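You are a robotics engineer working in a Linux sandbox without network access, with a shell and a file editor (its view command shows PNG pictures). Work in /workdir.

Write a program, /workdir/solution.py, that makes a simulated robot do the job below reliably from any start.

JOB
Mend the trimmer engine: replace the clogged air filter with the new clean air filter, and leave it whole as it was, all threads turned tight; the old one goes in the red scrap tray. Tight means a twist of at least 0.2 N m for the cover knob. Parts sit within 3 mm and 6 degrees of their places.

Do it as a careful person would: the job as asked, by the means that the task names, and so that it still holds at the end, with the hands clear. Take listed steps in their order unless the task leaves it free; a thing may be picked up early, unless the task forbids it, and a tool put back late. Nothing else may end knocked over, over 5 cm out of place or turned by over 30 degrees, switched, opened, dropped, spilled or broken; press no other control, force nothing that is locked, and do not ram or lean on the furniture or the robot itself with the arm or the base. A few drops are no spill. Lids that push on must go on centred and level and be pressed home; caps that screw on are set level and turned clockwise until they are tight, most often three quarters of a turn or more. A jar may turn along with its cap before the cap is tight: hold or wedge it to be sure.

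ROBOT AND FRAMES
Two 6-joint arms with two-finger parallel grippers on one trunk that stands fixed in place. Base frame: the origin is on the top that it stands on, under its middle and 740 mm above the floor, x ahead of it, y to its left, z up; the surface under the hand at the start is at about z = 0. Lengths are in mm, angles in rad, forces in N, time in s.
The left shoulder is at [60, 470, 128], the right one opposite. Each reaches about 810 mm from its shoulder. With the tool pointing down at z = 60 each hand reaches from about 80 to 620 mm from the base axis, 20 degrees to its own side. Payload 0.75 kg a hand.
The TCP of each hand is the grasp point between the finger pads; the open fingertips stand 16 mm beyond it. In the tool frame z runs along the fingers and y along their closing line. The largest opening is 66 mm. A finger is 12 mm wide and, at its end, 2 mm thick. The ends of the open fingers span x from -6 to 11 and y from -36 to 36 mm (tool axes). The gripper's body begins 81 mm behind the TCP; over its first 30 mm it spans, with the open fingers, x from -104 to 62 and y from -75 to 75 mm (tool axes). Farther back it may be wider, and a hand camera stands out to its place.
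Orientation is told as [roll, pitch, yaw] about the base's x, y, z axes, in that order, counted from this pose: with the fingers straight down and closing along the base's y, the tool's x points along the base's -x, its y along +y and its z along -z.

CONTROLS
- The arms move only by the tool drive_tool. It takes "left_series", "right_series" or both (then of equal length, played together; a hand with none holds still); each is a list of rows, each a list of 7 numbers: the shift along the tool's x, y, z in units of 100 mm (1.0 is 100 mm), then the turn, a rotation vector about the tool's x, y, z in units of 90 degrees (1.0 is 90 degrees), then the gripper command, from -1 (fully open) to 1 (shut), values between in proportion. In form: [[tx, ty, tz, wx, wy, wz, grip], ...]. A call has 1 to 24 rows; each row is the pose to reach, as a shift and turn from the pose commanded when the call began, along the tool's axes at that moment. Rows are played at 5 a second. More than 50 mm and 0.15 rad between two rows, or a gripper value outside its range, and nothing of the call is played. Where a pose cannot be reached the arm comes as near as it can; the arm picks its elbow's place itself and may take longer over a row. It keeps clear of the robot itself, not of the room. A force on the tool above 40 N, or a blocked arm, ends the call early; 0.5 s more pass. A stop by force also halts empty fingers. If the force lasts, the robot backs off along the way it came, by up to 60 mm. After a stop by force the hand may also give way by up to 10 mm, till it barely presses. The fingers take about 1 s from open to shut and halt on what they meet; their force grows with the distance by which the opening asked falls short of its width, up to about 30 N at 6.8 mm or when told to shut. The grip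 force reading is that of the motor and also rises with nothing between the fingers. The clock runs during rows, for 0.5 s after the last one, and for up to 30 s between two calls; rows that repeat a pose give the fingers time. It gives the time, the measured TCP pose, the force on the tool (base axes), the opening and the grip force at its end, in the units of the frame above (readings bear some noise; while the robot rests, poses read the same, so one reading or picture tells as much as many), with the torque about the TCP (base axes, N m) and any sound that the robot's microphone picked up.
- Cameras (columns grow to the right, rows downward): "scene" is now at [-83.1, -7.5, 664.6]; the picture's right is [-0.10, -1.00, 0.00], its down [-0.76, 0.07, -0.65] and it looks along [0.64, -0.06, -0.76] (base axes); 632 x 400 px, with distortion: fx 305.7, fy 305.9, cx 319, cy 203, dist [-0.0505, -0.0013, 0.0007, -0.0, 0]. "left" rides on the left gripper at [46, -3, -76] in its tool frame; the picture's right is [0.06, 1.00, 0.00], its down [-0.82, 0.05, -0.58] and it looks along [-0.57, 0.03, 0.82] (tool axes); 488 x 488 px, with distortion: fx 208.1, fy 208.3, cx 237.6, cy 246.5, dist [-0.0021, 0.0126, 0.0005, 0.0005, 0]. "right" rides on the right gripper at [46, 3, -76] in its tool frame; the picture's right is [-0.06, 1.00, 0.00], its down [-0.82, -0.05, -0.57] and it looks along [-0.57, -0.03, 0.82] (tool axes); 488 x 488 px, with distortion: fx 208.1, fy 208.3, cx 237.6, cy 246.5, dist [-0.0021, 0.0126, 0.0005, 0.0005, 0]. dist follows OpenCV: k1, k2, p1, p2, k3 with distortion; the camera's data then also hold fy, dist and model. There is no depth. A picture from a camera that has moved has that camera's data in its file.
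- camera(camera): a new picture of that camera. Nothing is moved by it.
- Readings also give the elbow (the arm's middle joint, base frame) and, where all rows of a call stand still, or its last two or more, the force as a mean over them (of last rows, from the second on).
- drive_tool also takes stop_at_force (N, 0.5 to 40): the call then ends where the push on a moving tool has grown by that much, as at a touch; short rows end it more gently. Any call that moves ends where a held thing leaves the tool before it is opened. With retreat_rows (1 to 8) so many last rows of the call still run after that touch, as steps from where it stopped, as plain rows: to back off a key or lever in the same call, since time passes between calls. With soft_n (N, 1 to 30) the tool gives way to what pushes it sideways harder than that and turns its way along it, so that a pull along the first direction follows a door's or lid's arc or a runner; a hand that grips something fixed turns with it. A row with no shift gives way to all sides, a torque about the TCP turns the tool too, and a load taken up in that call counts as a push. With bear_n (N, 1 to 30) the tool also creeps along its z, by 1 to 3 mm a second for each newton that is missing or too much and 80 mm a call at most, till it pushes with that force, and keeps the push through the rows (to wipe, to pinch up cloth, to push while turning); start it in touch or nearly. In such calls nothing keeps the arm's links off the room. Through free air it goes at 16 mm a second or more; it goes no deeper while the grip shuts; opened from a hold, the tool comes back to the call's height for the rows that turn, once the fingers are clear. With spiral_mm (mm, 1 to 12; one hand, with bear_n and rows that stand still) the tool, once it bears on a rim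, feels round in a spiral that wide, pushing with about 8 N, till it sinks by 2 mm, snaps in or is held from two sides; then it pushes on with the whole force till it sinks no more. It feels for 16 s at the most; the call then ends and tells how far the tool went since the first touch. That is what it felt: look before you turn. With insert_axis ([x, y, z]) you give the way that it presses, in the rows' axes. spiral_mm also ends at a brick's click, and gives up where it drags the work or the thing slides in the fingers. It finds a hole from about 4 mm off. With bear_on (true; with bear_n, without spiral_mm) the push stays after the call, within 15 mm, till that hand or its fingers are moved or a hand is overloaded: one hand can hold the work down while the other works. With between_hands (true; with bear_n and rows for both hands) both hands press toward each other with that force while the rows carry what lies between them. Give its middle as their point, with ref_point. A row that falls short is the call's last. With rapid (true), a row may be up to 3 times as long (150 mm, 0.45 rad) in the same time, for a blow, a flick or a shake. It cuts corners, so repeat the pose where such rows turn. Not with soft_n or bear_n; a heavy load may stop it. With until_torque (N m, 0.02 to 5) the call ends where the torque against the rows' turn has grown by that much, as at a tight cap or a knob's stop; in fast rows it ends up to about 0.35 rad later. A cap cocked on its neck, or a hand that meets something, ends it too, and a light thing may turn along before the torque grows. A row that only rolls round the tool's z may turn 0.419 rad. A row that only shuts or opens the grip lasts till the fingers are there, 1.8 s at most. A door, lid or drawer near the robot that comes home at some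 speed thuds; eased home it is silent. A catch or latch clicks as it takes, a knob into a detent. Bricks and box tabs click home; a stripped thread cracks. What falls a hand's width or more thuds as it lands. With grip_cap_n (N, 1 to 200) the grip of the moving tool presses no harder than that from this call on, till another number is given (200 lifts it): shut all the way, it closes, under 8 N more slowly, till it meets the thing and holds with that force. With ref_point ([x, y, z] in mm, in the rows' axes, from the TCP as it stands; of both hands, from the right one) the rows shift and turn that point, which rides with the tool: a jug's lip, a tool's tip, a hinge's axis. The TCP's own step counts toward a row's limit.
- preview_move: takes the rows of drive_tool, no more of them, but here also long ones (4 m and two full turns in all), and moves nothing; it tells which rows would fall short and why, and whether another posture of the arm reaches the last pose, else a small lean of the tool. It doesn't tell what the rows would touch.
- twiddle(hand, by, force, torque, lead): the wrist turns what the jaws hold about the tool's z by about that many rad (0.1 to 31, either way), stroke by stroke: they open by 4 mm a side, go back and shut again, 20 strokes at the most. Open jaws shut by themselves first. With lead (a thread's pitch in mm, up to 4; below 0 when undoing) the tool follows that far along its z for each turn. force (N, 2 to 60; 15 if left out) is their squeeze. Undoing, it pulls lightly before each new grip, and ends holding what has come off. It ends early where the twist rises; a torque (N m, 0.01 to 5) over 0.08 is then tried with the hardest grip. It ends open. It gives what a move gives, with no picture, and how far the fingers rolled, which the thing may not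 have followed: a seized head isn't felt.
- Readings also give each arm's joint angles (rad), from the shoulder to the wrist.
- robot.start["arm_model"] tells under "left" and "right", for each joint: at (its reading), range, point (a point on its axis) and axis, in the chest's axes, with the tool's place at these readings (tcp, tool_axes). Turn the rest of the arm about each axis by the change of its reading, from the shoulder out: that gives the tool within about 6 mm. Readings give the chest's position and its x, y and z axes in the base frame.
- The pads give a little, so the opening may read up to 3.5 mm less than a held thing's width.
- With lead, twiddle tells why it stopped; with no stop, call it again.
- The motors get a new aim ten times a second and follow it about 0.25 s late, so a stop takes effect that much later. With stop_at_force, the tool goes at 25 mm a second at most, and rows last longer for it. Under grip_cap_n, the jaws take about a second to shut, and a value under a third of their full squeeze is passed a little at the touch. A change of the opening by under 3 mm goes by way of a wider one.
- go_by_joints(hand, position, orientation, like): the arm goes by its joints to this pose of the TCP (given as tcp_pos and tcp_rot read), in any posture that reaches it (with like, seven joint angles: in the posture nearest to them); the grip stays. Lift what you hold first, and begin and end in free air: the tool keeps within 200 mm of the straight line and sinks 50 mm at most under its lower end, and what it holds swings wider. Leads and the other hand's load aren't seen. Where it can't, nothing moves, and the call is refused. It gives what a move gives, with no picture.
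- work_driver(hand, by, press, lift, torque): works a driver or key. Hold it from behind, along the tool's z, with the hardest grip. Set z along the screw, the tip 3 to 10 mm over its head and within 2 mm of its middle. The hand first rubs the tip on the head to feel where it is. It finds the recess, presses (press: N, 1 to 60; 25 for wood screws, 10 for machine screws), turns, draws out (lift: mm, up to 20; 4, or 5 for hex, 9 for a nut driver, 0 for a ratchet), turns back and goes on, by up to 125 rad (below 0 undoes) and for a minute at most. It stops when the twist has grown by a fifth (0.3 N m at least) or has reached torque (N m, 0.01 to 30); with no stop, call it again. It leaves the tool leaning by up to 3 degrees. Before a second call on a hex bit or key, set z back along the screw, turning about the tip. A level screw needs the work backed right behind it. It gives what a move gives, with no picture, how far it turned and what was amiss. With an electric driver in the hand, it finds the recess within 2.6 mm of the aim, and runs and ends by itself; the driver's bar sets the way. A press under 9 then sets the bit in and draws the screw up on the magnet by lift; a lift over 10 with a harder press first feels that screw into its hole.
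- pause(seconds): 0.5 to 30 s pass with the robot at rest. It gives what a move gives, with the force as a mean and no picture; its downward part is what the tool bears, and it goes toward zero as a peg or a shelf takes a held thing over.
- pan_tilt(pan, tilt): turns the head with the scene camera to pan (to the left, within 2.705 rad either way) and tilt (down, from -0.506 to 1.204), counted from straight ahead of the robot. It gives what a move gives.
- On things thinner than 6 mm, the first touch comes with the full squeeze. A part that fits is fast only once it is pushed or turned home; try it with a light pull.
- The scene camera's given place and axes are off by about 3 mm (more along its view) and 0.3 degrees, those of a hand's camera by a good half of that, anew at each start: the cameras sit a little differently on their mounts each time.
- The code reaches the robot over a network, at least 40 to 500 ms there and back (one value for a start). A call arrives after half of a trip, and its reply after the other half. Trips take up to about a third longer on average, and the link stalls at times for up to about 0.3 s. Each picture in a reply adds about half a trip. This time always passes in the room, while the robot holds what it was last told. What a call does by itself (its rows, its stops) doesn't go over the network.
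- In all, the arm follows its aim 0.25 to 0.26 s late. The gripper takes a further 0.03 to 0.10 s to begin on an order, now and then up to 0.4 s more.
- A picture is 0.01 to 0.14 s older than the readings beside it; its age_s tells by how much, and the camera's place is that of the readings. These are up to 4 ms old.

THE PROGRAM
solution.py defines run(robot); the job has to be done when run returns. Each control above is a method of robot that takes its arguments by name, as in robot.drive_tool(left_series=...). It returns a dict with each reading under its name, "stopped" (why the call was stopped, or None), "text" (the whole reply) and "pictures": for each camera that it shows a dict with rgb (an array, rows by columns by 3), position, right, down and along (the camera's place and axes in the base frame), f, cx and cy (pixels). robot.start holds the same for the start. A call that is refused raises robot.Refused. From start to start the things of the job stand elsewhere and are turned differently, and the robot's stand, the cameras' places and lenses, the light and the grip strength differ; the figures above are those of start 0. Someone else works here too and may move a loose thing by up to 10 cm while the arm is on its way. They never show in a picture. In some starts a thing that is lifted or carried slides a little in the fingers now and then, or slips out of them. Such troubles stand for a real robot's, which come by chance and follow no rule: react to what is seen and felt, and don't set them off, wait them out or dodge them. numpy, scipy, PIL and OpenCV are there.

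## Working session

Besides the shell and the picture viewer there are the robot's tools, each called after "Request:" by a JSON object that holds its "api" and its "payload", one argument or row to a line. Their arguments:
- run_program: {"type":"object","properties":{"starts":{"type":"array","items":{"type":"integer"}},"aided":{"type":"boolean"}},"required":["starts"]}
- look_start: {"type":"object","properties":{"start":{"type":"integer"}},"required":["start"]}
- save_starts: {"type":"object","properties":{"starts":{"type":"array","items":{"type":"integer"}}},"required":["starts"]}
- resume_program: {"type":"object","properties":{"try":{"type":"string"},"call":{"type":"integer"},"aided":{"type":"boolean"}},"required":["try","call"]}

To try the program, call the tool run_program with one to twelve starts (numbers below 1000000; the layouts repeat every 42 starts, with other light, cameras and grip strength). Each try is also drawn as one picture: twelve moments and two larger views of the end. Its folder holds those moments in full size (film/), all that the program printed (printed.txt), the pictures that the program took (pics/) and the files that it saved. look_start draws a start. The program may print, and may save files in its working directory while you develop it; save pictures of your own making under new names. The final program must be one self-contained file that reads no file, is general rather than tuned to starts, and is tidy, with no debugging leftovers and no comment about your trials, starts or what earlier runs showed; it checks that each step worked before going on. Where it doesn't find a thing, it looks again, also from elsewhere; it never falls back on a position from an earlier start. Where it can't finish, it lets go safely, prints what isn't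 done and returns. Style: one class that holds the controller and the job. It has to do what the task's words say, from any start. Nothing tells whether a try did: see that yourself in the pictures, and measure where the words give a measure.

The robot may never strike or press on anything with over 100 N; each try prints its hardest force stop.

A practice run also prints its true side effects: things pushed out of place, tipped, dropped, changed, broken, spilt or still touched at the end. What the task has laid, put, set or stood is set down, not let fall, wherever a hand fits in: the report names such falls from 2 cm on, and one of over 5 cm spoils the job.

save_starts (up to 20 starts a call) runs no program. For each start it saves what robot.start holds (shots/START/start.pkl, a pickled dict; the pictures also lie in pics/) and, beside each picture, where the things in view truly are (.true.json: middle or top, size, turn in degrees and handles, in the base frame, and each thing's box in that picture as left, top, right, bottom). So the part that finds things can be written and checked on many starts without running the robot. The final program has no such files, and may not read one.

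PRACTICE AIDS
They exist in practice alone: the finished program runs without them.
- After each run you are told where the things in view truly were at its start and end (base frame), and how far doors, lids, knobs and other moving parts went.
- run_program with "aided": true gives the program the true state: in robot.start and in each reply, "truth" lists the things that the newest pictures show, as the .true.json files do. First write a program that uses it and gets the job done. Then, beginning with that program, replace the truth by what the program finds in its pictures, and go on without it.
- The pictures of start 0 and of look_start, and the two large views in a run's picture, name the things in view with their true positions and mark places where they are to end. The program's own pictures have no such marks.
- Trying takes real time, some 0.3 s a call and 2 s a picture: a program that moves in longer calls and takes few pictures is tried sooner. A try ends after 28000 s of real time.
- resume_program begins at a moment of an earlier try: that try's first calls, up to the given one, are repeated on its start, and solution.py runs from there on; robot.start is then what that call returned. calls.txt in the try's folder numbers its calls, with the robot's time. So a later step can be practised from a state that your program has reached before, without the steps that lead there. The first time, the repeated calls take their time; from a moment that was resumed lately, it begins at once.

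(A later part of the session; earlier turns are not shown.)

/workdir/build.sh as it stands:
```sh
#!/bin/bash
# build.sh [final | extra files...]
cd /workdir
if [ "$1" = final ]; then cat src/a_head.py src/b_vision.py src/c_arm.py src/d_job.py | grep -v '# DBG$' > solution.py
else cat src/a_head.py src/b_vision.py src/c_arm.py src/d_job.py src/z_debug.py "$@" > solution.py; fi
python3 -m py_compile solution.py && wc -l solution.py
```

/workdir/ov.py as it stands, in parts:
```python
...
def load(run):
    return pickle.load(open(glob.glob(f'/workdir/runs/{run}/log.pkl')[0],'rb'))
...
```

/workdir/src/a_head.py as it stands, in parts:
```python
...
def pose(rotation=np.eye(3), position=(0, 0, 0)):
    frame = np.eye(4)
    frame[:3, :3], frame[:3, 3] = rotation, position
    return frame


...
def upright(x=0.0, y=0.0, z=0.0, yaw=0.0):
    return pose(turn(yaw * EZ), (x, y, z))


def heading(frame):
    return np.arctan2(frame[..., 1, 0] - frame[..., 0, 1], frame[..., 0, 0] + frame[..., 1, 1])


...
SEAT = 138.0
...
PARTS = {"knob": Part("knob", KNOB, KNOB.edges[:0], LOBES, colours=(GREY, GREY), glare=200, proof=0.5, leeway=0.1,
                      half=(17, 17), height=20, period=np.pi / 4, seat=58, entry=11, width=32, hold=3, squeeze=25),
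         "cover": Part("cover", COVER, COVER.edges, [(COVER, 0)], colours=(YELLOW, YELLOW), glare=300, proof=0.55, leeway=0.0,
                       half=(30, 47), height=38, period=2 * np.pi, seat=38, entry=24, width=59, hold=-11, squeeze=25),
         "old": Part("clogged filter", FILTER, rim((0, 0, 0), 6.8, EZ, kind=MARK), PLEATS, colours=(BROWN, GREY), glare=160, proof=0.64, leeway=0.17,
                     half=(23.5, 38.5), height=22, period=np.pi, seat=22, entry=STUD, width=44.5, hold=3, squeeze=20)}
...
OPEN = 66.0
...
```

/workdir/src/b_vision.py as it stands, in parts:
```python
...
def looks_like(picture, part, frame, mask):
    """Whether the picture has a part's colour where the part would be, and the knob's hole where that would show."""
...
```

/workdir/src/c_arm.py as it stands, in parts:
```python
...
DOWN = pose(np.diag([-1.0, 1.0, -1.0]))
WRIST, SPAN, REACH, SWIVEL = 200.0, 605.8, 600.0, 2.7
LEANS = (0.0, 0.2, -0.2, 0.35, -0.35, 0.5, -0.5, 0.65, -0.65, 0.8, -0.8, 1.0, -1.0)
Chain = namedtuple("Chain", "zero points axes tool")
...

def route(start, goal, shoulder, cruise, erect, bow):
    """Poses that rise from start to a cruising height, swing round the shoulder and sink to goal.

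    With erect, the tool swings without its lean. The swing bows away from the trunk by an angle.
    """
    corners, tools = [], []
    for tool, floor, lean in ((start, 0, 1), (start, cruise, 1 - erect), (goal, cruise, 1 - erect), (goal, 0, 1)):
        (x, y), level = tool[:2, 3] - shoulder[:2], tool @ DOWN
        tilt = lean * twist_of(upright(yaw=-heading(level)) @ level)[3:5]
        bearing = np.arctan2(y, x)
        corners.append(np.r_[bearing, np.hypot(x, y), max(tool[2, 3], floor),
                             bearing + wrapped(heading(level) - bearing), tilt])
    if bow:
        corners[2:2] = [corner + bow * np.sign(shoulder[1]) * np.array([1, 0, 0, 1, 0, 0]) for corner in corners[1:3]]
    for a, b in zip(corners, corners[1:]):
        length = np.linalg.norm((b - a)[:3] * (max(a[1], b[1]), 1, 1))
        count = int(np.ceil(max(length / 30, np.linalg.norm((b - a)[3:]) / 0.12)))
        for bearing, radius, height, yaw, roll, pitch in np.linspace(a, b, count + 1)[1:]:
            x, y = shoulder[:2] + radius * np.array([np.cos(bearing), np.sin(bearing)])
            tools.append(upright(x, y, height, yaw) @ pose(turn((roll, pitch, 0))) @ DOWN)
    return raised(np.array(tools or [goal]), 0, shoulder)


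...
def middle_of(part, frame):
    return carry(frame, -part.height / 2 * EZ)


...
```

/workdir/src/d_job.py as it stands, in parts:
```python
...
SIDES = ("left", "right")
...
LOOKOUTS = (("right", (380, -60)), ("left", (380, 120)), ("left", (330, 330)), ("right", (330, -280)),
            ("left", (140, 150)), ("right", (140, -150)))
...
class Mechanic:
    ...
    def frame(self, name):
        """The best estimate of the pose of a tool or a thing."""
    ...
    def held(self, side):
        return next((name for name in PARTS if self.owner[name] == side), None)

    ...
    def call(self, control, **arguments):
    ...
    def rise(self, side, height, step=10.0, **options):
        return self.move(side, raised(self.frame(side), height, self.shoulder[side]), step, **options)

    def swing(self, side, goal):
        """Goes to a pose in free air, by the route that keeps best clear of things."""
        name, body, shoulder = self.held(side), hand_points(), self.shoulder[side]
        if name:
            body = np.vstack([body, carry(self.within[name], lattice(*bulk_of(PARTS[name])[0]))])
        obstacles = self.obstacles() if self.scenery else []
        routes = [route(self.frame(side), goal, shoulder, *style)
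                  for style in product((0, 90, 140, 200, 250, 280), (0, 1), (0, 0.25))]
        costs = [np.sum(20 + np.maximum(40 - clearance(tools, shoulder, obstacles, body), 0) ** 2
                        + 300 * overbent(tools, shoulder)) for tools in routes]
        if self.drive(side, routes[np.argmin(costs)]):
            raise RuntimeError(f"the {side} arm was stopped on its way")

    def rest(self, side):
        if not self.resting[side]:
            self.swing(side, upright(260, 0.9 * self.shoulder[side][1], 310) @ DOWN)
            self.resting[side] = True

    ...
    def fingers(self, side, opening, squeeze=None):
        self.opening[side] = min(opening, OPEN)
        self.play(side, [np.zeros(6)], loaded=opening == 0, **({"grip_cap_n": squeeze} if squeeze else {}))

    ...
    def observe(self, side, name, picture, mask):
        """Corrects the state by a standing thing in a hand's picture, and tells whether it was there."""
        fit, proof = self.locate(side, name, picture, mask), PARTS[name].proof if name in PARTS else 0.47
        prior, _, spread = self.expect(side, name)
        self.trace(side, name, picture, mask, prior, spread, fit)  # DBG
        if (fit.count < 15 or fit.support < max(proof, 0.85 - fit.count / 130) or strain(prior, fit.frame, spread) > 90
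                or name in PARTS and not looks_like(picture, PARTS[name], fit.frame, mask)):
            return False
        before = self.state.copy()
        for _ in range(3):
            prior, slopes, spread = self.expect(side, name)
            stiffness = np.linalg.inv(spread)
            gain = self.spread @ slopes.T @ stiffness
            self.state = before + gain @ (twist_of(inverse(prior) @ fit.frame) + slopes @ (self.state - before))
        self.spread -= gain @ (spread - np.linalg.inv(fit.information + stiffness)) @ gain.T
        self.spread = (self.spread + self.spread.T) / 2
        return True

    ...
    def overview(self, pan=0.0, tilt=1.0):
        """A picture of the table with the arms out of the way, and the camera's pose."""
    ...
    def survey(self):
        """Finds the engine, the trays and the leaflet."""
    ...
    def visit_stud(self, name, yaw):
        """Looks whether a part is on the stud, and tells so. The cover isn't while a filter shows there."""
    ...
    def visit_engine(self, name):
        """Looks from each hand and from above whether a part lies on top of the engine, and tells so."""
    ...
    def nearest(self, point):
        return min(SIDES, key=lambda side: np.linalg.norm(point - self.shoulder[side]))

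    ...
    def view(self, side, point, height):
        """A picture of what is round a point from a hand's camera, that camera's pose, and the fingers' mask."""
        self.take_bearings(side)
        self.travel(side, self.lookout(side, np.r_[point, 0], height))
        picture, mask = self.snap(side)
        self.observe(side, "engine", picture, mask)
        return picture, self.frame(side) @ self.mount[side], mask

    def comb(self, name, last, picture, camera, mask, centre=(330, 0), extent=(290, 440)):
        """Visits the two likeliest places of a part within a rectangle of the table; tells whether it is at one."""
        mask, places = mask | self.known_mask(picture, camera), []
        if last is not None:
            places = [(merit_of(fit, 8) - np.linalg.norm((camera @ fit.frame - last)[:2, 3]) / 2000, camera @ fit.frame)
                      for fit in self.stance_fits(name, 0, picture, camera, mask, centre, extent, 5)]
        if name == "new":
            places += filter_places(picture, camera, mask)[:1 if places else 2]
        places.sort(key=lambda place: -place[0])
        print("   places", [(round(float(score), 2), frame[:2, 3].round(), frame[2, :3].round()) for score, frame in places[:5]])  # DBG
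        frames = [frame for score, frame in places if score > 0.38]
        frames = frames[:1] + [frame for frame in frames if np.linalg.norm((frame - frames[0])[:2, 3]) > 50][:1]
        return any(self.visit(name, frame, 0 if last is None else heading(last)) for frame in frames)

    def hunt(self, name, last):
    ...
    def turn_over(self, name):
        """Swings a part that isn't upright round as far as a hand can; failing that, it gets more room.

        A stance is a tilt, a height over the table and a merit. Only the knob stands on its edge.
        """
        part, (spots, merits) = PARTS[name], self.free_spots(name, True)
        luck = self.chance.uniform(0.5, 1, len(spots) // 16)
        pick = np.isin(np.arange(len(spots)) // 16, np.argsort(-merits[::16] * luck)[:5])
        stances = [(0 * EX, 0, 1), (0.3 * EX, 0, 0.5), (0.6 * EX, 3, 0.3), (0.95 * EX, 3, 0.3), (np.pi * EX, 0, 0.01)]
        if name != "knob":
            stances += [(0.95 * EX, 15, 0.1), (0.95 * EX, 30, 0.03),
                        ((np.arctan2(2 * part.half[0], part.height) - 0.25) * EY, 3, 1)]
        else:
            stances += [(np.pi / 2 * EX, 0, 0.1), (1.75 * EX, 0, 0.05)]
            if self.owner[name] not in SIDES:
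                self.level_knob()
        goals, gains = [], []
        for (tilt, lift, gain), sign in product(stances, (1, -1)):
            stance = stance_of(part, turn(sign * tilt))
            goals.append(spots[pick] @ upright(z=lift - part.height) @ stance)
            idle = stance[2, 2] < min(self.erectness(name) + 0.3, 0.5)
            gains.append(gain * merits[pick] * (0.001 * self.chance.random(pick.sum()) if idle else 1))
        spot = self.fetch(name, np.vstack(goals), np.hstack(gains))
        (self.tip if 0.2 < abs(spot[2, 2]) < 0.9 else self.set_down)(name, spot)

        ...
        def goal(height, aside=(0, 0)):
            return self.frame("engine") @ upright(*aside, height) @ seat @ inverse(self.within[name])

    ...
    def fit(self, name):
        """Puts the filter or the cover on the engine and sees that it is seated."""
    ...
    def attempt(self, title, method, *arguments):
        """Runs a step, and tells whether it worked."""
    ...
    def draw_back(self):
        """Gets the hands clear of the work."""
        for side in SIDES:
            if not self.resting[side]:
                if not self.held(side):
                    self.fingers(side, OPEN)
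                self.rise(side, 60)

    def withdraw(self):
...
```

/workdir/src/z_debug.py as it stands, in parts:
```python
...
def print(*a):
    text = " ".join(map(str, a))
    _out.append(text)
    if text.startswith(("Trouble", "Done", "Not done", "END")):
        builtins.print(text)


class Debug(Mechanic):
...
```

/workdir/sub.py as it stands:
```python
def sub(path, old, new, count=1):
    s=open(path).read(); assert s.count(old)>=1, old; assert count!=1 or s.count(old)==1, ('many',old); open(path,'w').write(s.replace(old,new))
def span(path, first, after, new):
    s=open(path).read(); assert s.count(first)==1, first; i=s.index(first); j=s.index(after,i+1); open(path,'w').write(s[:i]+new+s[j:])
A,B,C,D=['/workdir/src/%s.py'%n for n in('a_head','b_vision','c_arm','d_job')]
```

```bash
cd /workdir && cp -r src src_029 && grep -n "WALL_BULK\|LEAFLET_BULK" src/a_head.py && python3 - <<'E'
from sub import *
# A
sub(D,"""                or name in PARTS and not looks_like(picture, PARTS[name], fit.frame, mask)):
            return False
        before""","""                or name in PARTS and fit.support < 0.8 and not looks_like(picture, PARTS[name], fit.frame, mask)):
            return False
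        before""")
# B
sub(C,'''def route(start, goal, shoulder, cruise, erect, bow):
    """Poses that rise from start to a cruising height, swing round the shoulder and sink to goal.

    With erect, the tool swings without its lean. The swing bows away from the trunk by an angle.
    """''','''def route(start, goal, shoulder, cruise, erect, detour):
    """Poses that rise from start to a cruising height, swing round the shoulder and sink to goal.

    With erect, the tool swings without its lean. A detour keeps it away from the trunk or the wall.
    """''')
sub(C,'''    if bow:
        corners[2:2] = [corner + bow * np.sign(shoulder[1]) * np.array([1, 0, 0, 1, 0, 0]) for corner in corners[1:3]]
''','''    if detour == "trunk":
        corners[2:2] = [corner + 0.25 * np.sign(shoulder[1]) * np.array([1, 0, 0, 1, 0, 0]) for corner in corners[1:3]]
    elif detour == "wall":
        corners[1:3] = [corner - np.array([0, 70 * (corner[1] > 400), 0, 0, 0, 0]) for corner in corners]
''')
sub(D,'''product((0, 90, 140, 200, 250, 280), (0, 1), (0, 0.25))]''','''product((0, 90, 140, 200, 250, 280), (0, 1), (None, "trunk", "wall"))]''')
# C
sub(D,'''        luck = self.chance.uniform(0.5, 1, len(spots) // 16)
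        pick = np.isin(np.arange(len(spots)) // 16, np.argsort(-merits[::16] * luck)[:5])
''','''        luck = -np.log(self.chance.random(len(spots) // 16)) / merits[::16] ** 2
        pick = np.isin(np.arange(len(spots)) // 16, np.argsort(luck)[:6])
''')
# D
sub(D,'''        if last is not None:
            middle = middle_of(PARTS[name], last)
            if middle[2] > SEAT:
                yield self.visit_stud(name, heading(last))
            yield self.comb(name, last, *self.view(self.nearest(middle), middle[:2], 200), middle[:2], (130, 130))
            if middle[2] > SEAT:
                yield self.visit_engine(name)
        yield self.comb(name, last, *self.overview(), 0)
        for side, point in LOOKOUTS:
            yield self.comb(name, last, *self.view(side, point, 260))
''','''        middle = np.zeros(3) if last is None else middle_of(PARTS[name], last)
        if middle[2] > SEAT:
            yield self.visit_stud(name, heading(last))
        if last is not None:
            yield self.comb(name, last, *self.view(self.nearest(middle), middle[:2], 200), middle[:2], (130, 130))
        yield self.comb(name, last, *self.overview(), 0)
        for side, point in LOOKOUTS:
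            yield self.comb(name, last, *self.view(side, point, 260))
        if middle[2] > SEAT:
            yield self.visit_engine(name)
''')
# F
sub(D,'''        """Gets the hands clear of the work."""
        for side in SIDES:
            if not self.resting[side]:
                if not self.held(side):
                    self.fingers(side, OPEN)
                self.rise(side, 60)
''','''        """Gets the hands clear of the work. An arm whose wrist is bent to its end goes home by its joints."""
        for side in SIDES:
            if not self.resting[side]:
                if not self.held(side):
                    self.fingers(side, OPEN)
                self.rise(side, np.clip(300 - self.frame(side)[2, 3], 0, 60))
                if self.angles[side][4] > WRIST_END:
                    self.call("go_by_joints", hand=side, position=self.home(side)[:3, 3].tolist(),
                              orientation=[0, 0, 0], like=list(self.robot.start[side + "_joint angles"]))
                    self.slack[side] = np.zeros(6)
''')
sub(D,'''    def rest(self, side):
        if not self.resting[side]:
            self.swing(side, upright(260, 0.9 * self.shoulder[side][1], 310) @ DOWN)
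''','''    def home(self, side):
        return upright(260, 0.9 * self.shoulder[side][1], 310) @ DOWN

    def rest(self, side):
        if not self.resting[side]:
            self.swing(side, self.home(side))
''')
sub(C,"WRIST, SPAN, REACH, SWIVEL = 200.0, 605.8, 600.0, 2.7\n","WRIST, SPAN, REACH = 200.0, 605.8, 600.0\nSWIVEL, WRIST_END = 2.7, 2.18\n")
E
python3 -c "
import pickle;s=pickle.load(open('shots/0/start.pkl','rb'));print(type(s['left_joint angles']),s['left_joint angles'], s['arm_model']['left']['range'])"
(python3 mock.py 0 2 9 14 > o0 2>&1 &  python3 mock2.py 1 18 > o1 2>&1; wait); cat o0; cut -c1-200 o1
```

```text
306:LEAFLET_BULK = np.array([((-212, 25 * k - 3, 0), (212, 195, 44 * k + 44)) for k in range(6)], float)
308:WALL_BULK = np.array([((5, -900, 0), (200, 900, 700)), ((-28, -900, 255), (200, 900, 292))], float)
<class 'list'> [0.873, 0.157, 0.0, 1.047, 0.002, 1.955, 0.869] [[-3.05433, 3.05433], [-1.81514, 1.22173], [0.0, 0.0], [0.03491, 3.10669], [-3.05433, 3.05433], [-1.8326, 2.19911], [-3.05433, 3.05433]]
Done: the clean filter is in and the knob is tight.
0 l 0.00 5.3 kL>490,210 cL>250,250 oL0.20>110,150(4s) oR0.20>259,-286 nL>274,56 cL>274,56 kL>274,56 t236 47 (28, 'right', 'old', array([103.,  57., 280.]))
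Done: the clean filter is in and the knob is tight.
2 l 0.00 5.3 kL>470,290 cL>490,170 oR0.48>251,-228 nL0.20>165,92(5s) cL>165,92 kL>165,92 t223 42 (23, 'left', 'cover', array([490., 170., 171.]))
Done: the clean filter is in and the knob is tight.
9 l 0.00 5.3 kL>430,290 cL>450,190 oR0.34>200,-215 nL>195,86 cL>195,86 kL>195,86 t214 42 (37, 'left', None, array([250., 109., 233.]))
Done: the clean filter is in and the knob is tight.
14 l 0.00 5.3 kL>470,290 cL>490,190 oL>390,10(3s) oR>205,-291 nL0.34>162,57 cL>162,57 kL>162,57 t226 47 (22, 'left', 'knob', array([188.,  64., 232.]))
19 knob 0 [132. 182.] gap 565 ok kL>70,190(6s) e-1.0 kR0.61>140,-170(6s) e0.0 kR1.00>78,-153 TIP e0.58 low 3 lean 0.78 e1.0 7 16s
21 cover 0 [258. 205.] gap 439 ok cL0.61>239,239 TIP e0.58 low 30 lean 1.54 e1.0 0 1s
5 new 0 [524. 164.] gap 173 ok nL0.61>79,170 TIP e0.58 low 30 lean 1.54 e1.0 23 3s
19 knob 1 [169.  99.] gap 528 ok kL0.98>78,193 TIP e0.58 low 3 lean 0.93 e1.0 0 4s
15 cover 1 [146. 110.] gap 551 ok cL1.00>484,264(3s) TIP e0.58 low 3 lean 0.62 e1.0 28 4s
25 new 1 [473.  26.] gap 182 ok nL0.94>384,184 TIP e0.58 low 3 lean 0.97 e1.0 11 1s
41 knob 2 [407. 204.] gap 248 ok kL0.94>490,298 TIP e0.58 low 3 lean 0.97 e1.0 5 3s
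31 cover 2 [154. 247.] gap 543 ok cL1.00>462,295 TIP e0.73 low 3 lean 0.81 e1.0 48 2s
35 new 2 [123. 113.] gap 574 ok nL1.00>104,184 TIP e0.63 low 3 lean 0.69 e1.0 36 2s
36 knob 3 [ 471. -120.] gap 184 no hand can get at the knob 37 3s
29 cover 3 [458. 317.] gap 197 ok cL1.00>481,119(4s) TIP e0.58 low 3 lean 0.62 e1.0 40 4s
26 new 3 [130. 131.] gap 525 ok nL0.98>424,296(6s) TIP e0.58 low 3 lean 0.42 e1.0 9 7s
39 knob 0 [492. 123.] gap 205 ok kL>470,270(6s) e-1.0 kL0.48>497,277(6s) e0.0 kL0.94>470,278(12s) TIP e0.58 low 3 lean 0.27 e1.0 18 26s
34 cover 0 [164. 105.] gap 491 ok cL0.72>444,276(4s) TIP e0.58 low 3 lean 1.39 e1.0 11 5s
1 new 0 [395. -24.] gap 260 ok nR0.57>150,-170 e-1.0 nR0.61>204,-164(3s) TIP e0.58 low 30 lean 1.54 e1.0 0 6s
30 knob 1 [385. 219.] gap 312 ok kL0.98>427,258(5s) TIP e0.58 low 3 lean 0.42 e1.0 30 6s
40 cover 1 [ 222. -136.] gap 433 ok cR0.54>170,-30(8s) e1.0 37 9s
22 new 1 [399.  -8.] gap 256 ok nL0.98>476,284 TIP e0.58 low 3 lean 0.87 e1.0 10 3s
Counter({('cover', 'ok'): 6, ('new', 'ok'): 6, ('knob', 'ok'): 5, ('knob', 'no hand can get at the knob'): 1})
```

```bash
cd /workdir && python3 - <<'E'
from sub import *
sub(D,'''        luck = -np.log(self.chance.random(len(spots) // 16)) / merits[::16] ** 2
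        pick = np.isin(np.arange(len(spots)) // 16, np.argsort(luck)[:6])
''','''        lots = self.chance.random(len(spots) // 16)
        roomy, anywhere = np.argsort(-merits[::16] * (1 + lots))[:4], np.argsort(lots / merits[::16])[:4]
        pick = np.isin(np.arange(len(spots)) // 16, [roomy, anywhere])
''')
E
(python3 mock2.py 1 18 > o0 2>&1 &  python3 mock2.py 2 24 cover new new > o1 2>&1; wait); cut -c1-160 o0; cut -c1-160 o1
```

```text
19 knob 0 [132. 182.] gap 565 ok kL>450,210(7s) e-1.0 kL0.48>426,201(11s) e-0.0 kL0.94>490,298(13s) TIP e0.58 low 3 lean 0.27 e1.0 18 35s
21 cover 0 [258. 205.] gap 439 ok cL0.72>284,276 TIP e0.58 low 30 lean 1.39 e1.0 0 1s
   LIMIT left [  2.6   6.9  16.4   8.2  21.6 -25.9] [-0. -0.  0.] [314.6 278.3 110.1]
   LIMIT left [  2.6   6.6  16.5   8.3  21.7 -25.7] [ 0. -0.  0.] [314.5 278.4 120.1]
   LIMIT left [  2.6   6.4  16.5   8.4  21.9 -25.5] [ 0. -0.  0.] [314.4 278.4 130. ]
   LIMIT left [  2.6   6.2  16.3   8.5  22.  -25.3] [ 0. -0.  0.] [317.6 277.6 141.3]
   LIMIT left [  2.6   6.   16.3   8.6  22.2 -25. ] [ 0. -0.  0.] [317.4 277.7 151.3]
5 new 0 [524. 164.] gap 173 ok nL0.61>242,247(3s) TIP e0.58 low 30 lean 1.54 e1.0 23 5s
19 knob 1 [169.  99.] gap 528 ok kL0.98>447,218(2s) TIP e0.58 low 3 lean 0.93 e1.0 0 4s
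15 cover 1 [146. 110.] gap 551 ok cL1.00>464,284(3s) TIP e0.58 low 3 lean 0.62 e1.0 28 4s
   LIMIT left [ 8.   8.1  7.9 -7.7 21.6 -9.9] [ 0. -0.  0.] [449.9 230.7 164.5]
25 new 1 [473.  26.] gap 182 ok nL0.94>450,299 TIP e0.58 low 3 lean 0.97 e1.0 20 2s
41 knob 2 [407. 204.] gap 248 ok kL0.94>490,298(2s) TIP e0.58 low 3 lean 0.97 e1.0 5 3s
31 cover 2 [154. 247.] gap 543 ok cL1.00>462,295 TIP e0.73 low 3 lean 0.81 e1.0 48 2s
35 new 2 [123. 113.] gap 574 ok nL1.00>167,162 TIP e0.63 low 3 lean 0.69 e1.0 36 3s
36 knob 3 [ 471. -120.] gap 184 no hand can get at the knob 37 4s
29 cover 3 [458. 317.] gap 197 ok cL1.00>504,264(6s) TIP e0.58 low 3 lean 0.62 e1.0 40 7s
26 new 3 [130. 131.] gap 525 ok nL0.98>424,296(6s) TIP e0.58 low 3 lean 0.42 e1.0 9 7s
39 knob 0 [492. 123.] gap 205 ok kL>490,270(6s) e-1.0 kL0.48>477,257(8s) e-0.0 kL0.94>470,278(12s) TIP e0.58 low 3 lean 0.27 e1.0 14 29s
34 cover 0 [164. 105.] gap 491 ok cL0.72>424,256(5s) TIP e0.58 low 3 lean 1.39 e1.0 11 6s
   LIMIT right [  4.2   6.6  17.4  10.4  21.5 -25.1] [0. 0. 0.] [ 273.6 -217.6  132.5]
   LIMIT right [  4.2   6.3  17.4  10.6  21.7 -24.9] [0. 0. 0.] [ 273.5 -217.7  142.5]
1 new 0 [395. -24.] gap 260 ok nR0.57>150,-170 e-1.0 nR0.48>202,-187(4s) TIP e0.58 low 30 lean 1.69 e1.0 -16 7s
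30 knob 1 [385. 219.] gap 312 ok kL0.98>427,278(11s) TIP e0.58 low 3 lean 0.42 e1.0 30 12s
40 cover 1 [ 222. -136.] gap 433 ok cR0.54>230,-130(14s) e1.0 28 15s
22 new 1 [399.  -8.] gap 256 ok nL0.98>476,284 TIP e0.58 low 3 lean 0.87 e1.0 10 3s
Counter({('cover', 'ok'): 6, ('new', 'ok'): 6, ('knob', 'ok'): 5, ('knob', 'no hand can get at the knob'): 1})
35 cover 0 [159.  84.] gap 538 ok cL>190,170(4s) e-1.0 cL0.72>185,170(7s) TIP e0.58 low 3 lean 1.39 e1.0 17 13s
10 new 0 [526. 137.] gap 171 ok nL>470,290(4s) e-1.0 nL>470,230 e-1.0 nL0.48>119,130(3s) TIP e0.58 low 30 lean 1.69 e1.0 6 11s
1 new 0 [494. 196.] gap 161 ok nL0.20>110,-170 e-1.0 nR0.61>142,-187(3s) TIP e0.58 low 30 lean 1.54 e1.0 10 7s
7 cover 1 [491. 135.] gap 206 ok cL>90,190(3s) e-1.0 cL>70,190(2s) e-1.0 cL0.72>116,184(6s) TIP e0.58 low 3 lean 1.39 e1.0 17 15s
24 new 1 [378. 231.] gap 277 ok nL0.61>427,262(4s) TIP e0.58 low 30 lean 1.54 e1.0 23 5s
27 new 1 [ 340. -162.] gap 315 ok nR>70,-190 e-1.0 nR0.61>61,-170(2s) TIP e0.58 low 15 lean 1.54 e1.0 5 5s
21 cover 2 [415.  -8.] gap 282 ok cL0.72>439,159 TIP e0.58 low 3 lean 1.39 e1.0 0 2s
1 new 2 [ 202. -190.] gap 453 ok nR0.61>162,-167(6s) TIP e0.58 low 30 lean 1.54 e1.0 15 8s
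33 new 2 [514. 180.] gap 141 ok nL0.61>407,282(4s) TIP e0.58 low 30 lean 1.54 e1.0 23 5s
25 cover 3 [379.  24.] gap 276 ok cL0.72>464,256 TIP e0.58 low 3 lean 1.39 e1.0 8 3s
23 new 3 [409.  55.] gap 288 loop nL>450,170 e-1.0 nL>450,190(5s) e-1.0 nL>450,190(5s) e-1.0 nL>490,250 e-1.0 44 16s
9 new 3 [307. -96.] gap 348 ok nR0.39>70,-170 e-1.0 nR0.61>79,-150(3s) TIP e0.58 low 30 lean 1.54 e1.0 3 6s
31 cover 0 [ 123. -205.] gap 574 ok cR0.72>85,-190(2s) TIP e0.58 low 3 lean 1.39 e1.0 17 3s
16 new 0 [502. 316.] gap 153 ok nL0.61>433,278(5s) TIP e0.58 low 30 lean 1.54 e1.0 19 6s
28 new 0 [356. 193.] gap 299 loop nL0.48>490,250 e-1.0 nL>470,230(5s) e-1.0 nL>470,230(4s) e-1.0 nL>470,230(5s) e-1.0 11 19s
   LIMIT left [  1.2  11.    8.9  12.3  21.6 -21.1] [-0. -0.  0.] [482.7 262.5  82.5]
   LIMIT left [  1.1  11.2   8.5  12.4  21.8 -20.8] [-0. -0.  0.] [487.9 267.8  84.3]
   LIMIT left [  1.1  10.8   8.7  12.5  21.8 -20.7] [-0. -0.  0.] [486.9 268.  101.8]
   LIMIT left [  1.1  10.6   8.7  12.6  21.8 -20.5] [-0. -0.  0.] [486.8 268.  110.1]
   LIMIT left [  1.1  10.4   8.8  12.6  21.9 -20.4] [ 0. -0.  0.] [486.6 268.  118.4]
   LIMIT left [  1.1  10.3   8.8  12.7  21.9 -20.2] [ 0. -0.  0.] [486.5 268.  126.7]
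   LIMIT left [  1.1  10.1   8.8  12.8  22.  -20. ] [ 0. -0.  0.] [486.3 268.1 135.1]
   LIMIT left [  1.1  10.    8.6  12.9  22.  -19.9] [ 0. -0.  0.] [487.8 267.9 146.1]
8 cover 1 [484. 208.] gap 213 ok cL0.61>419,199(3s) TIP e0.58 low 3 lean 1.54 e1.0 11 5s
   LIMIT left [ 7.2 10.2  4.9 -4.1 21.7 -7.1] [ 0. -0.  0.] [465.9 198.8  96.5]
32 new 1 [458. 227.] gap 239 ok nL0.61>473,298(4s) TIP e0.58 low 15 lean 1.54 e1.0 -8 5s
41 new 1 [529.  87.] gap 126 loop nL0.39>490,290(4s) e-1.0 nL>490,290(4s) e-1.0 nL>490,290(5s) e-1.0 nL>70,190(4s) e-1.0 12 20s
33 cover 2 [491.  58.] gap 164 ok cL>410,250 e-1.0 cL0.72>404,236(6s) TIP e0.58 low 3 lean 1.39 e1.0 17 8s
   LIMIT right [  4.2   6.6  17.4  10.4  21.6 -25.1] [0. 0. 0.] [ 273.7 -217.7  132.5]
   LIMIT right [  4.2   6.3  17.4  10.5  21.7 -24.9] [0. 0. 0.] [ 273.6 -217.8  142.5]
1 new 2 [121. 280.] gap 534 ok nL0.20>130,-170 e-1.0 nR0.48>202,-187(4s) TIP e0.58 low 30 lean 1.69 e1.0 -16 7s
   LIMIT left [  1.2  10.6   9.2  12.4  21.6 -21. ] [-0. -0.  0.] [481.1 260.8  96.1]
   LIMIT left [  1.2  10.2   9.4  12.5  21.6 -20.8] [-0. -0.  0.] [479.5 261.  115. ]
   LIMIT left [  1.2  10.    9.4  12.6  21.7 -20.6] [ 0. -0.  0.] [479.3 261.1 124.9]
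   LIMIT left [  1.2   9.8   9.4  12.7  21.7 -20.4] [ 0. -0.  0.] [479.1 261.1 134.9]
   LIMIT left [  1.2   9.6   9.2  12.8  21.8 -20.2] [ 0. -0.  0.] [480.7 260.9 147.6]
   LIMIT left [  1.2   9.5   9.2  12.9  21.8 -20. ] [ 0. -0.  0.] [480.4 261.  157.6]
20 new 2 [526. 304.] gap 171 ok nL>470,290 e-1.0 nL0.61>424,204(4s) TIP e0.58 low 30 lean 1.54 e1.0 22 7s
8 cover 3 [389. -70.] gap 308 ok cR0.39>90,-190 e-1.0 cR>90,-190(3s) e-1.0 cL0.72>84,124(2s) TIP e0.58 low 30 lean 1.39 e1.0 0 10s
26 new 3 [383. 143.] gap 272 ok nL0.61>427,262(3s) TIP e0.58 low 30 lean 1.54 e1.0 23 4s
3 new 3 [523. 155.] gap 174 ok nL0.61>427,282(3s) TIP e0.58 low 15 lean 1.54 e1.0 8 4s
Counter({('new', 'ok'): 13, ('cover', 'ok'): 8, ('new', 'loop'): 3})
```

```bash
cd /workdir && cat > src/x4.py <<'E'


def _mend(self):
    self.survey()
    for side, y in (("left", 52), ("right", -100)):
        goal = pose(Rotation.from_euler("xyz", [-0.039, 0.977, 0.166 if side == "left" else -0.166]).as_matrix(), [231.6, y, 300]) @ DOWN
        self.attempt("go", self.travel, side, goal)
        self.rise(side, 60)
        print("Done", side, self.angles[side].round(3), self.frame(side)[:3, 3].round())
        self.attempt("back", self.draw_back)
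        print("Done", side, self.angles[side].round(3), self.frame(side)[:3, 3].round(), self.readings["text"][-200:])
        self.attempt("rest", self.rest, side)
        print("Done", side, self.angles[side].round(3), self.frame(side)[:3, 3].round())


Debug.mend = _mend
E
./build.sh src/x4.py; sed -n 1,135p src/z_debug.py | grep -n "def run" -A25
```

```text
2107 solution.py
116:def run(robot):
117-    if RESUME:
118-        import base64, zlib
119-        m = Debug.__new__(Debug)
120-        m.__dict__.update(pickle.loads(zlib.decompress(base64.b64decode(RESUME))), robot=robot, readings=robot.start, log=[], traces=[], snaps={})
121-        m.__dict__.update({"mapped": True, "tight": False, "checked": False, **m.__dict__})
122-        m.chain = {k: Chain(*v) for k, v in m.chain.items()}
123-        m.scenery = [(f, {1: TRAY_BULK, 2: WALL_BULK}.get(len(b), LEAFLET_BULK)) for f, b in m.scenery]
124-        m.__dict__.setdefault("chance", np.random.default_rng(0))
125-        m.__dict__.setdefault("laid", m.owner["old"] == "table")
126-        if not any(b is WALL_BULK for f, b in m.scenery): m.scenery.append((upright(x=645), WALL_BULK))
127-    else:
128-        m = Debug(robot)
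129-    try:
130-        m.mend()
131-    finally:
132-        print("END t", m.readings["time"], "calls", m.n, "cpu", round(time.process_time()))
133-        print("offsets", (1000 * m.state[:6]).round(), m.state[6:9], (1000 * m.state[9:15]).round(), m.state[15:18])
134-        open("debug.txt", "w").write("\n".join(_out))
135-        pickle.dump(dict(log=m.log, traces=m.traces, mount=m.mount, snaps=m.snaps), open("log.pkl", "wb"))
```

Request:
{"api": "run_program", "payload": {
  "starts": [153],
  "aided": true
}}

```text
start 153: the program ran to its end; ended at 31 s after 20 calls; force stops 0; side effects: none; picture: runs/030_start153/film.png
truly, at the start (base frame, mm): trimmer engine middle [181.0, 54.0, 99.0], turned -72.0 degrees; clean air filter middle [256.0, 319.0, 15.0], turned -24.0 degrees; filter cover middle [167.0, 105.0, 157.0], turned -72.0 degrees; cover knob middle [167.0, 105.0, 186.0], turned -72.0 degrees; scrap tray top [200.0, -244.0, 4.0], turned -113.0 degrees; blue spares tray middle [275.0, 349.0, 6.0], turned -78.0 degrees; engine leaflet middle [484.0, -249.0, 133.0], turned -93.0 degrees; red scrap tray middle [200.0, -244.0, 6.0], turned -113.0 degrees
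truly, at the end (base frame, mm): trimmer engine middle [181.0, 54.0, 99.0], turned -72.0 degrees; clean air filter middle [256.0, 319.0, 15.0], turned -24.0 degrees; filter cover middle [167.0, 105.0, 157.0], turned -72.0 degrees; cover knob middle [167.0, 105.0, 186.0], turned -72.0 degrees; scrap tray top [200.0, -244.0, 4.0], turned -113.0 degrees; blue spares tray middle [275.0, 349.0, 6.0], turned -78.0 degrees; red scrap tray middle [200.0, -244.0, 6.0], turned -113.0 degrees; engine leaflet middle [484.0, -249.0, 133.0], turned -93.0 degrees; blue t-shirt middle [346.0, 746.0, 2.0], its own corners (two of the hem, then the upper outer ends) [[179.0, 515.0, 2.0], [512.0, 515.0, 2.0], [598.0, 861.0, 3.0], [94.0, 861.0, 3.0]], the middle of its top edge [346.0, 949.0, 2.0], 100% lying open
Done left [0.85 0.6  0.6  1.09 2.19 1.61] [227.  62. 338.]
Done left [ 0.23 -0.45  1.74  0.01  1.87  0.23] [262. 422. 308.] 0.0, 1.749, 0.0, 1.862, 0.23]
right_elbow: [-19.9, -488.3, 420.7]
chest position: [-0.0, 0.0, 128.1]
chest axes: [[1.0, 0.0001, 0.0], [-0.0001, 1.0, 0.0], [0.0, 0.0, 1.0]]
head pan, tilt: [0.0, 1.002]
Done left [ 0.23 -0.47  1.75 -0.    1.86  0.23] [259. 424. 310.]
Done right [0.81 0.48 0.94 0.94 2.19 1.36] [233. -99. 299.]
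Done right [ 0.23 -0.45  1.74  0.01  1.87  0.23] [ 261. -422.  308.] 0, 1.74, 0.005, 1.873, 0.229]
right_elbow: [-15.4, -491.3, 423.1]
chest position: [-0.0, 0.0, 128.1]
chest axes: [[1.0, -0.0001, 0.0], [0.0001, 1.0, 0.0], [0.0, 0.0, 1.0]]
head pan, tilt: [0.0, 1.002]
Done right [ 0.23 -0.47  1.75 -0.01  1.85  0.23] [ 260. -424.  309.]
END t 31.4 calls 20 cpu 4
```

```bash
cd /workdir && ./build.sh final && awk 'length>120{print FILENAME":"FNR": "$0}' src/a_head.py src/b_vision.py src/c_arm.py src/d_job.py | grep -v '# DBG$'; python3 -m pyflakes solution.py 2>&1 | head; python3 - <<'E'
import ast,collections
t=ast.parse(open('solution.py').read())
used=collections.Counter()
for n in ast.walk(t):
    if isinstance(n,ast.Name) and isinstance(n.ctx,ast.Load): used[n.id]+=1
    if isinstance(n,ast.Attribute): used[n.attr]+=1
for n in ast.walk(t):
    if isinstance(n,ast.FunctionDef):
        if not used[n.name]: print('unused def',n.name)
        loads={m.id for m in ast.walk(n) if isinstance(m,ast.Name) and isinstance(m.ctx,ast.Load)}
        st={m.id for m in ast.walk(n) if isinstance(m,ast.Name) and isinstance(m.ctx,ast.Store)}|{a.arg for a in n.args.args}
        if st-loads-{'_','self'}: print(n.name,st-loads-{'_','self'})
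for n in t.body:
    if isinstance(n,ast.Assign):
        for m in ast.walk(n):
            if isinstance(m,ast.Name) and isinstance(m.ctx,ast.Store) and not used[m.id]: print('unused',m.id)
E
```

```text
1945 solution.py
src/a_head.py:292:          "cover": Part("cover", COVER, COVER.edges, [(COVER, 0)], colours=(YELLOW, YELLOW), glare=300, proof=0.55, leeway=0.0,
src/a_head.py:294:          "old": Part("clogged filter", FILTER, rim((0, 0, 0), 6.8, EZ, kind=MARK), PLEATS, colours=(BROWN, GREY), glare=160, proof=0.64, leeway=0.17,
src/b_vision.py:297:     return poses(rotations[turned], np.c_[cells[rows, columns][place], np.array(heights)[turned, place]]) @ upright(*-middle)
src/b_vision.py:322:         scores = np.hstack([sum(likeness(picture, field, edges, engine @ batch) for (picture, engine, _), field in zip(views, fields))
src/b_vision.py:326:         frames = frames[scores.argmax(0)[best], best] @ poses(turn(twists[:, 3:]), twists[:, :3]).reshape(30, keep, 4, 4)
src/b_vision.py:330:             fits = [match(picture, part, engine @ frame, variances(2, 2, 2, 0.05, 0.05, 0.05), mask) for picture, engine, mask in views]
src/d_job.py:239:             tool = pose(Rotation.from_euler("xyz", readings[side + "_tcp_rot"]).as_matrix(), readings[side + "_tcp_pos"])
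src/d_job.py:351:             trays = [fit for fit in spot_fits(picture, camera, TRAY, (300, 0, 0), (220, 480), np.arange(12) * np.pi / 24,
src/d_job.py:363:         leaflets = spot_fits(picture, camera, LEAFLET, (450, 0, 0), (150, 500), np.radians(np.arange(-125, -54, 5)), mask)
src/d_job.py:440:         self.within[name] = upright(z=top[2] - SEAT, yaw=heading(inverse(self.frame("engine")) @ camera @ fits[0].frame))
src/d_job.py:588:             ways, here = self.ways(name, self.frame(name)[None], 110 if self.upset(name) else 60 if len(goals) <= 16 else 4)
src/d_job.py:952:         self.fetch("knob", self.frame("engine") @ np.array([upright(z=part.seat, yaw=k * np.pi / 8) for k in range(16)]))
src/d_job.py:1011:         steps += [(owner[name] and self.upset(name), f"turn the {part.label} over", self.turn_over, name) for name, part in PARTS.items()]
python3.13: No module named pyflakes
unused def __init__
```

```bash
cd /workdir && sed -n 1,30p src/a_head.py; echo ...; sed -n 255,322p src/a_head.py
```

```text
"""Replaces the air filter of the trimmer engine and puts the clogged one in the scrap tray.

Things are found by laying wire models of them onto the pictures. Since the hands are not
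quite where the joints say, every look through a hand's camera also corrects a running
estimate of that arm's joint offsets. Lengths are in mm and angles in rad.
"""
from collections import Counter, namedtuple
from itertools import product
from typing import NamedTuple

import cv2
import numpy as np
from scipy.spatial.transform import Rotation

EX, EY, EZ = np.eye(3)


# Frames

def turn(vector):
    return Rotation.from_rotvec(vector).as_matrix()


def pose(rotation=np.eye(3), position=(0, 0, 0)):
    frame = np.eye(4)
    frame[:3, :3], frame[:3, 3] = rotation, position
    return frame


def poses(rotations, positions):
...
    strokes = [((8.7, 15.7), (-1.6, 15.9), 2), ((-1.6, 15.9), (-13.6, -55), 3.3), ((4.4, -6.1), (-5.7, -58), 3.3),
               ((4.4, -6.1), (15.3, -47), 3.3), ((8.7, 15.7), (22.2, -42), 4)]
    return shape([line((a[0], side * opening / 2, a[1]), (b[0], side * opening / 2, b[1]), -side * EY, step)
                  for side in (-1, 1) for a, b, step in strokes])


def assembly(shapes, frames):
    """One shape made of several; the boxes of each are moved along with its origin."""
    return Shape(np.vstack([placed(part.edges, frame) for part, frame in zip(shapes, frames)]),
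                 np.vstack([part.solids + frame[:3, 3] for part, frame in zip(shapes, frames)]))


class Part(NamedTuple):
    label: str
    shape: Shape
    landmarks: np.ndarray  # The edges that it lends to the engine when it is on it.
    guises: list  # The shapes, and the shifts along y, to try once it is roughly found.
    colours: tuple  # Its shares of red, green and blue, from above and from below.
    glare: float  # The brightest that it may look.
    proof: float  # The support that a fit needs to be believed.
    leeway: float  # How much better another stance has to fit than the upright one.
    half: tuple
    height: float
    period: float  # The turn that maps it on itself.
    seat: float  # The height of its top over the stud's foot.
    entry: float  # How far over its seat its hole meets the stud.
    width: float  # Its width where it is gripped.
    hold: float  # The height of the TCP over its top.
    squeeze: float


KNOB, COVER, FILTER = knob_shape(), cover_shape(), filter_shape()
GREY, YELLOW, BROWN, CREAM = (0.35, 0.33, 0.32), (0.46, 0.37, 0.17), (0.44, 0.32, 0.24), (0.37, 0.34, 0.29)
LOBES = [(assembly([KNOB], [upright(yaw=step * np.pi / 16)]), 0) for step in range(32)]
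PLEATS = [(FILTER, PLEAT * step) for step in range(-2, 3)]
PARTS = {"knob": Part("knob", KNOB, KNOB.edges[:0], LOBES, colours=(GREY, GREY), glare=200, proof=0.5, leeway=0.1,
                      half=(17, 17), height=20, period=np.pi / 4, seat=58, entry=11, width=32, hold=3, squeeze=25),
         "cover": Part("cover", COVER, COVER.edges, [(COVER, 0)], colours=(YELLOW, YELLOW), glare=300, proof=0.55, leeway=0.0,
                       half=(30, 47), height=38, period=2 * np.pi, seat=38, entry=24, width=59, hold=-11, squeeze=25),
         "old": Part("clogged filter", FILTER, rim((0, 0, 0), 6.8, EZ, kind=MARK), PLEATS, colours=(BROWN, GREY), glare=160, proof=0.64, leeway=0.17,
                     half=(23.5, 38.5), height=22, period=np.pi, seat=22, entry=STUD, width=44.5, hold=3, squeeze=20)}
PARTS["new"] = PARTS["old"]._replace(label="clean filter", colours=(CREAM, GREY), glare=300)
ENGINE, TRAY, LEAFLET = engine_shape(), tray_shape(), leaflet_shape()
FAR_KNOB, FAR_FILTER = far_knob_shape(), far_filter_shape()

# Boxes for the hands to keep clear of, each in its owner's frame, and points that fill a hand.
ENGINE_BULK = np.array([((-38, -68, 0), (144, 80, 57)), ((84, -84, 30), (120, -50, 73)),
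                        ((-65, -36, 50), (115, 48, 133)), ((110, -52, 38), (171, 62, 146)),
                        ((-32, -49, 110), (32, 49, SEAT + 4)), ((50, -30, 110), (134, 80, 163)),
                        ((59, -29, 163), (130, 69, 185)), ((84, 18, 185), (106, 44, 198)),
                        ((-4, -4, SEAT), (4, 4, SEAT + STUD))]) - SEAT * EZ
LEAFLET_BULK = np.array([((-212, 25 * k - 3, 0), (212, 195, 44 * k + 44)) for k in range(6)], float)
TRAY_BULK = np.array([((-76, -76, 0), (76, 76, 12))], float)
WALL_BULK = np.array([((5, -900, 0), (200, 900, 700)), ((-28, -900, 255), (200, 900, 292))], float)
ROBOT_BULK = np.array([((-45, -45, 0), (45, 45, 60)), ((-35, -28, 0), (25, 28, 105)),
                       ((-50, -18, 0), (14, 18, 200)), ((-100, -18, 0), (0, 18, 520)),
                       ((-200, 365, 0), (165, 575, 25)), ((-200, 395, 0), (135, 545, 160)),
                       ((-200, -575, 0), (165, -365, 25)), ((-200, -545, 0), (135, -395, 160))], float)
PALM = np.vstack([lattice((-104, -75, -135), (62, 75, -81), 28), lattice((-45, -45, -230), (45, 45, -135), 45),
                  lattice((40, -20, -66), (64, 20, -66), 40)])
FINGER = np.vstack([lattice((-16, -9, -81), (30, 29, -45), 25), lattice((-10, -9, -45), (20, 15, -15), 25),
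                    lattice((-6, -9, -15), (11, 3, 16), 18)])
OPEN = 66.0


def hand_points(opening=OPEN):
    finger = FINGER + opening / 2 * EY
    return np.vstack([PALM, finger, finger * (1, -1, 1)])
```

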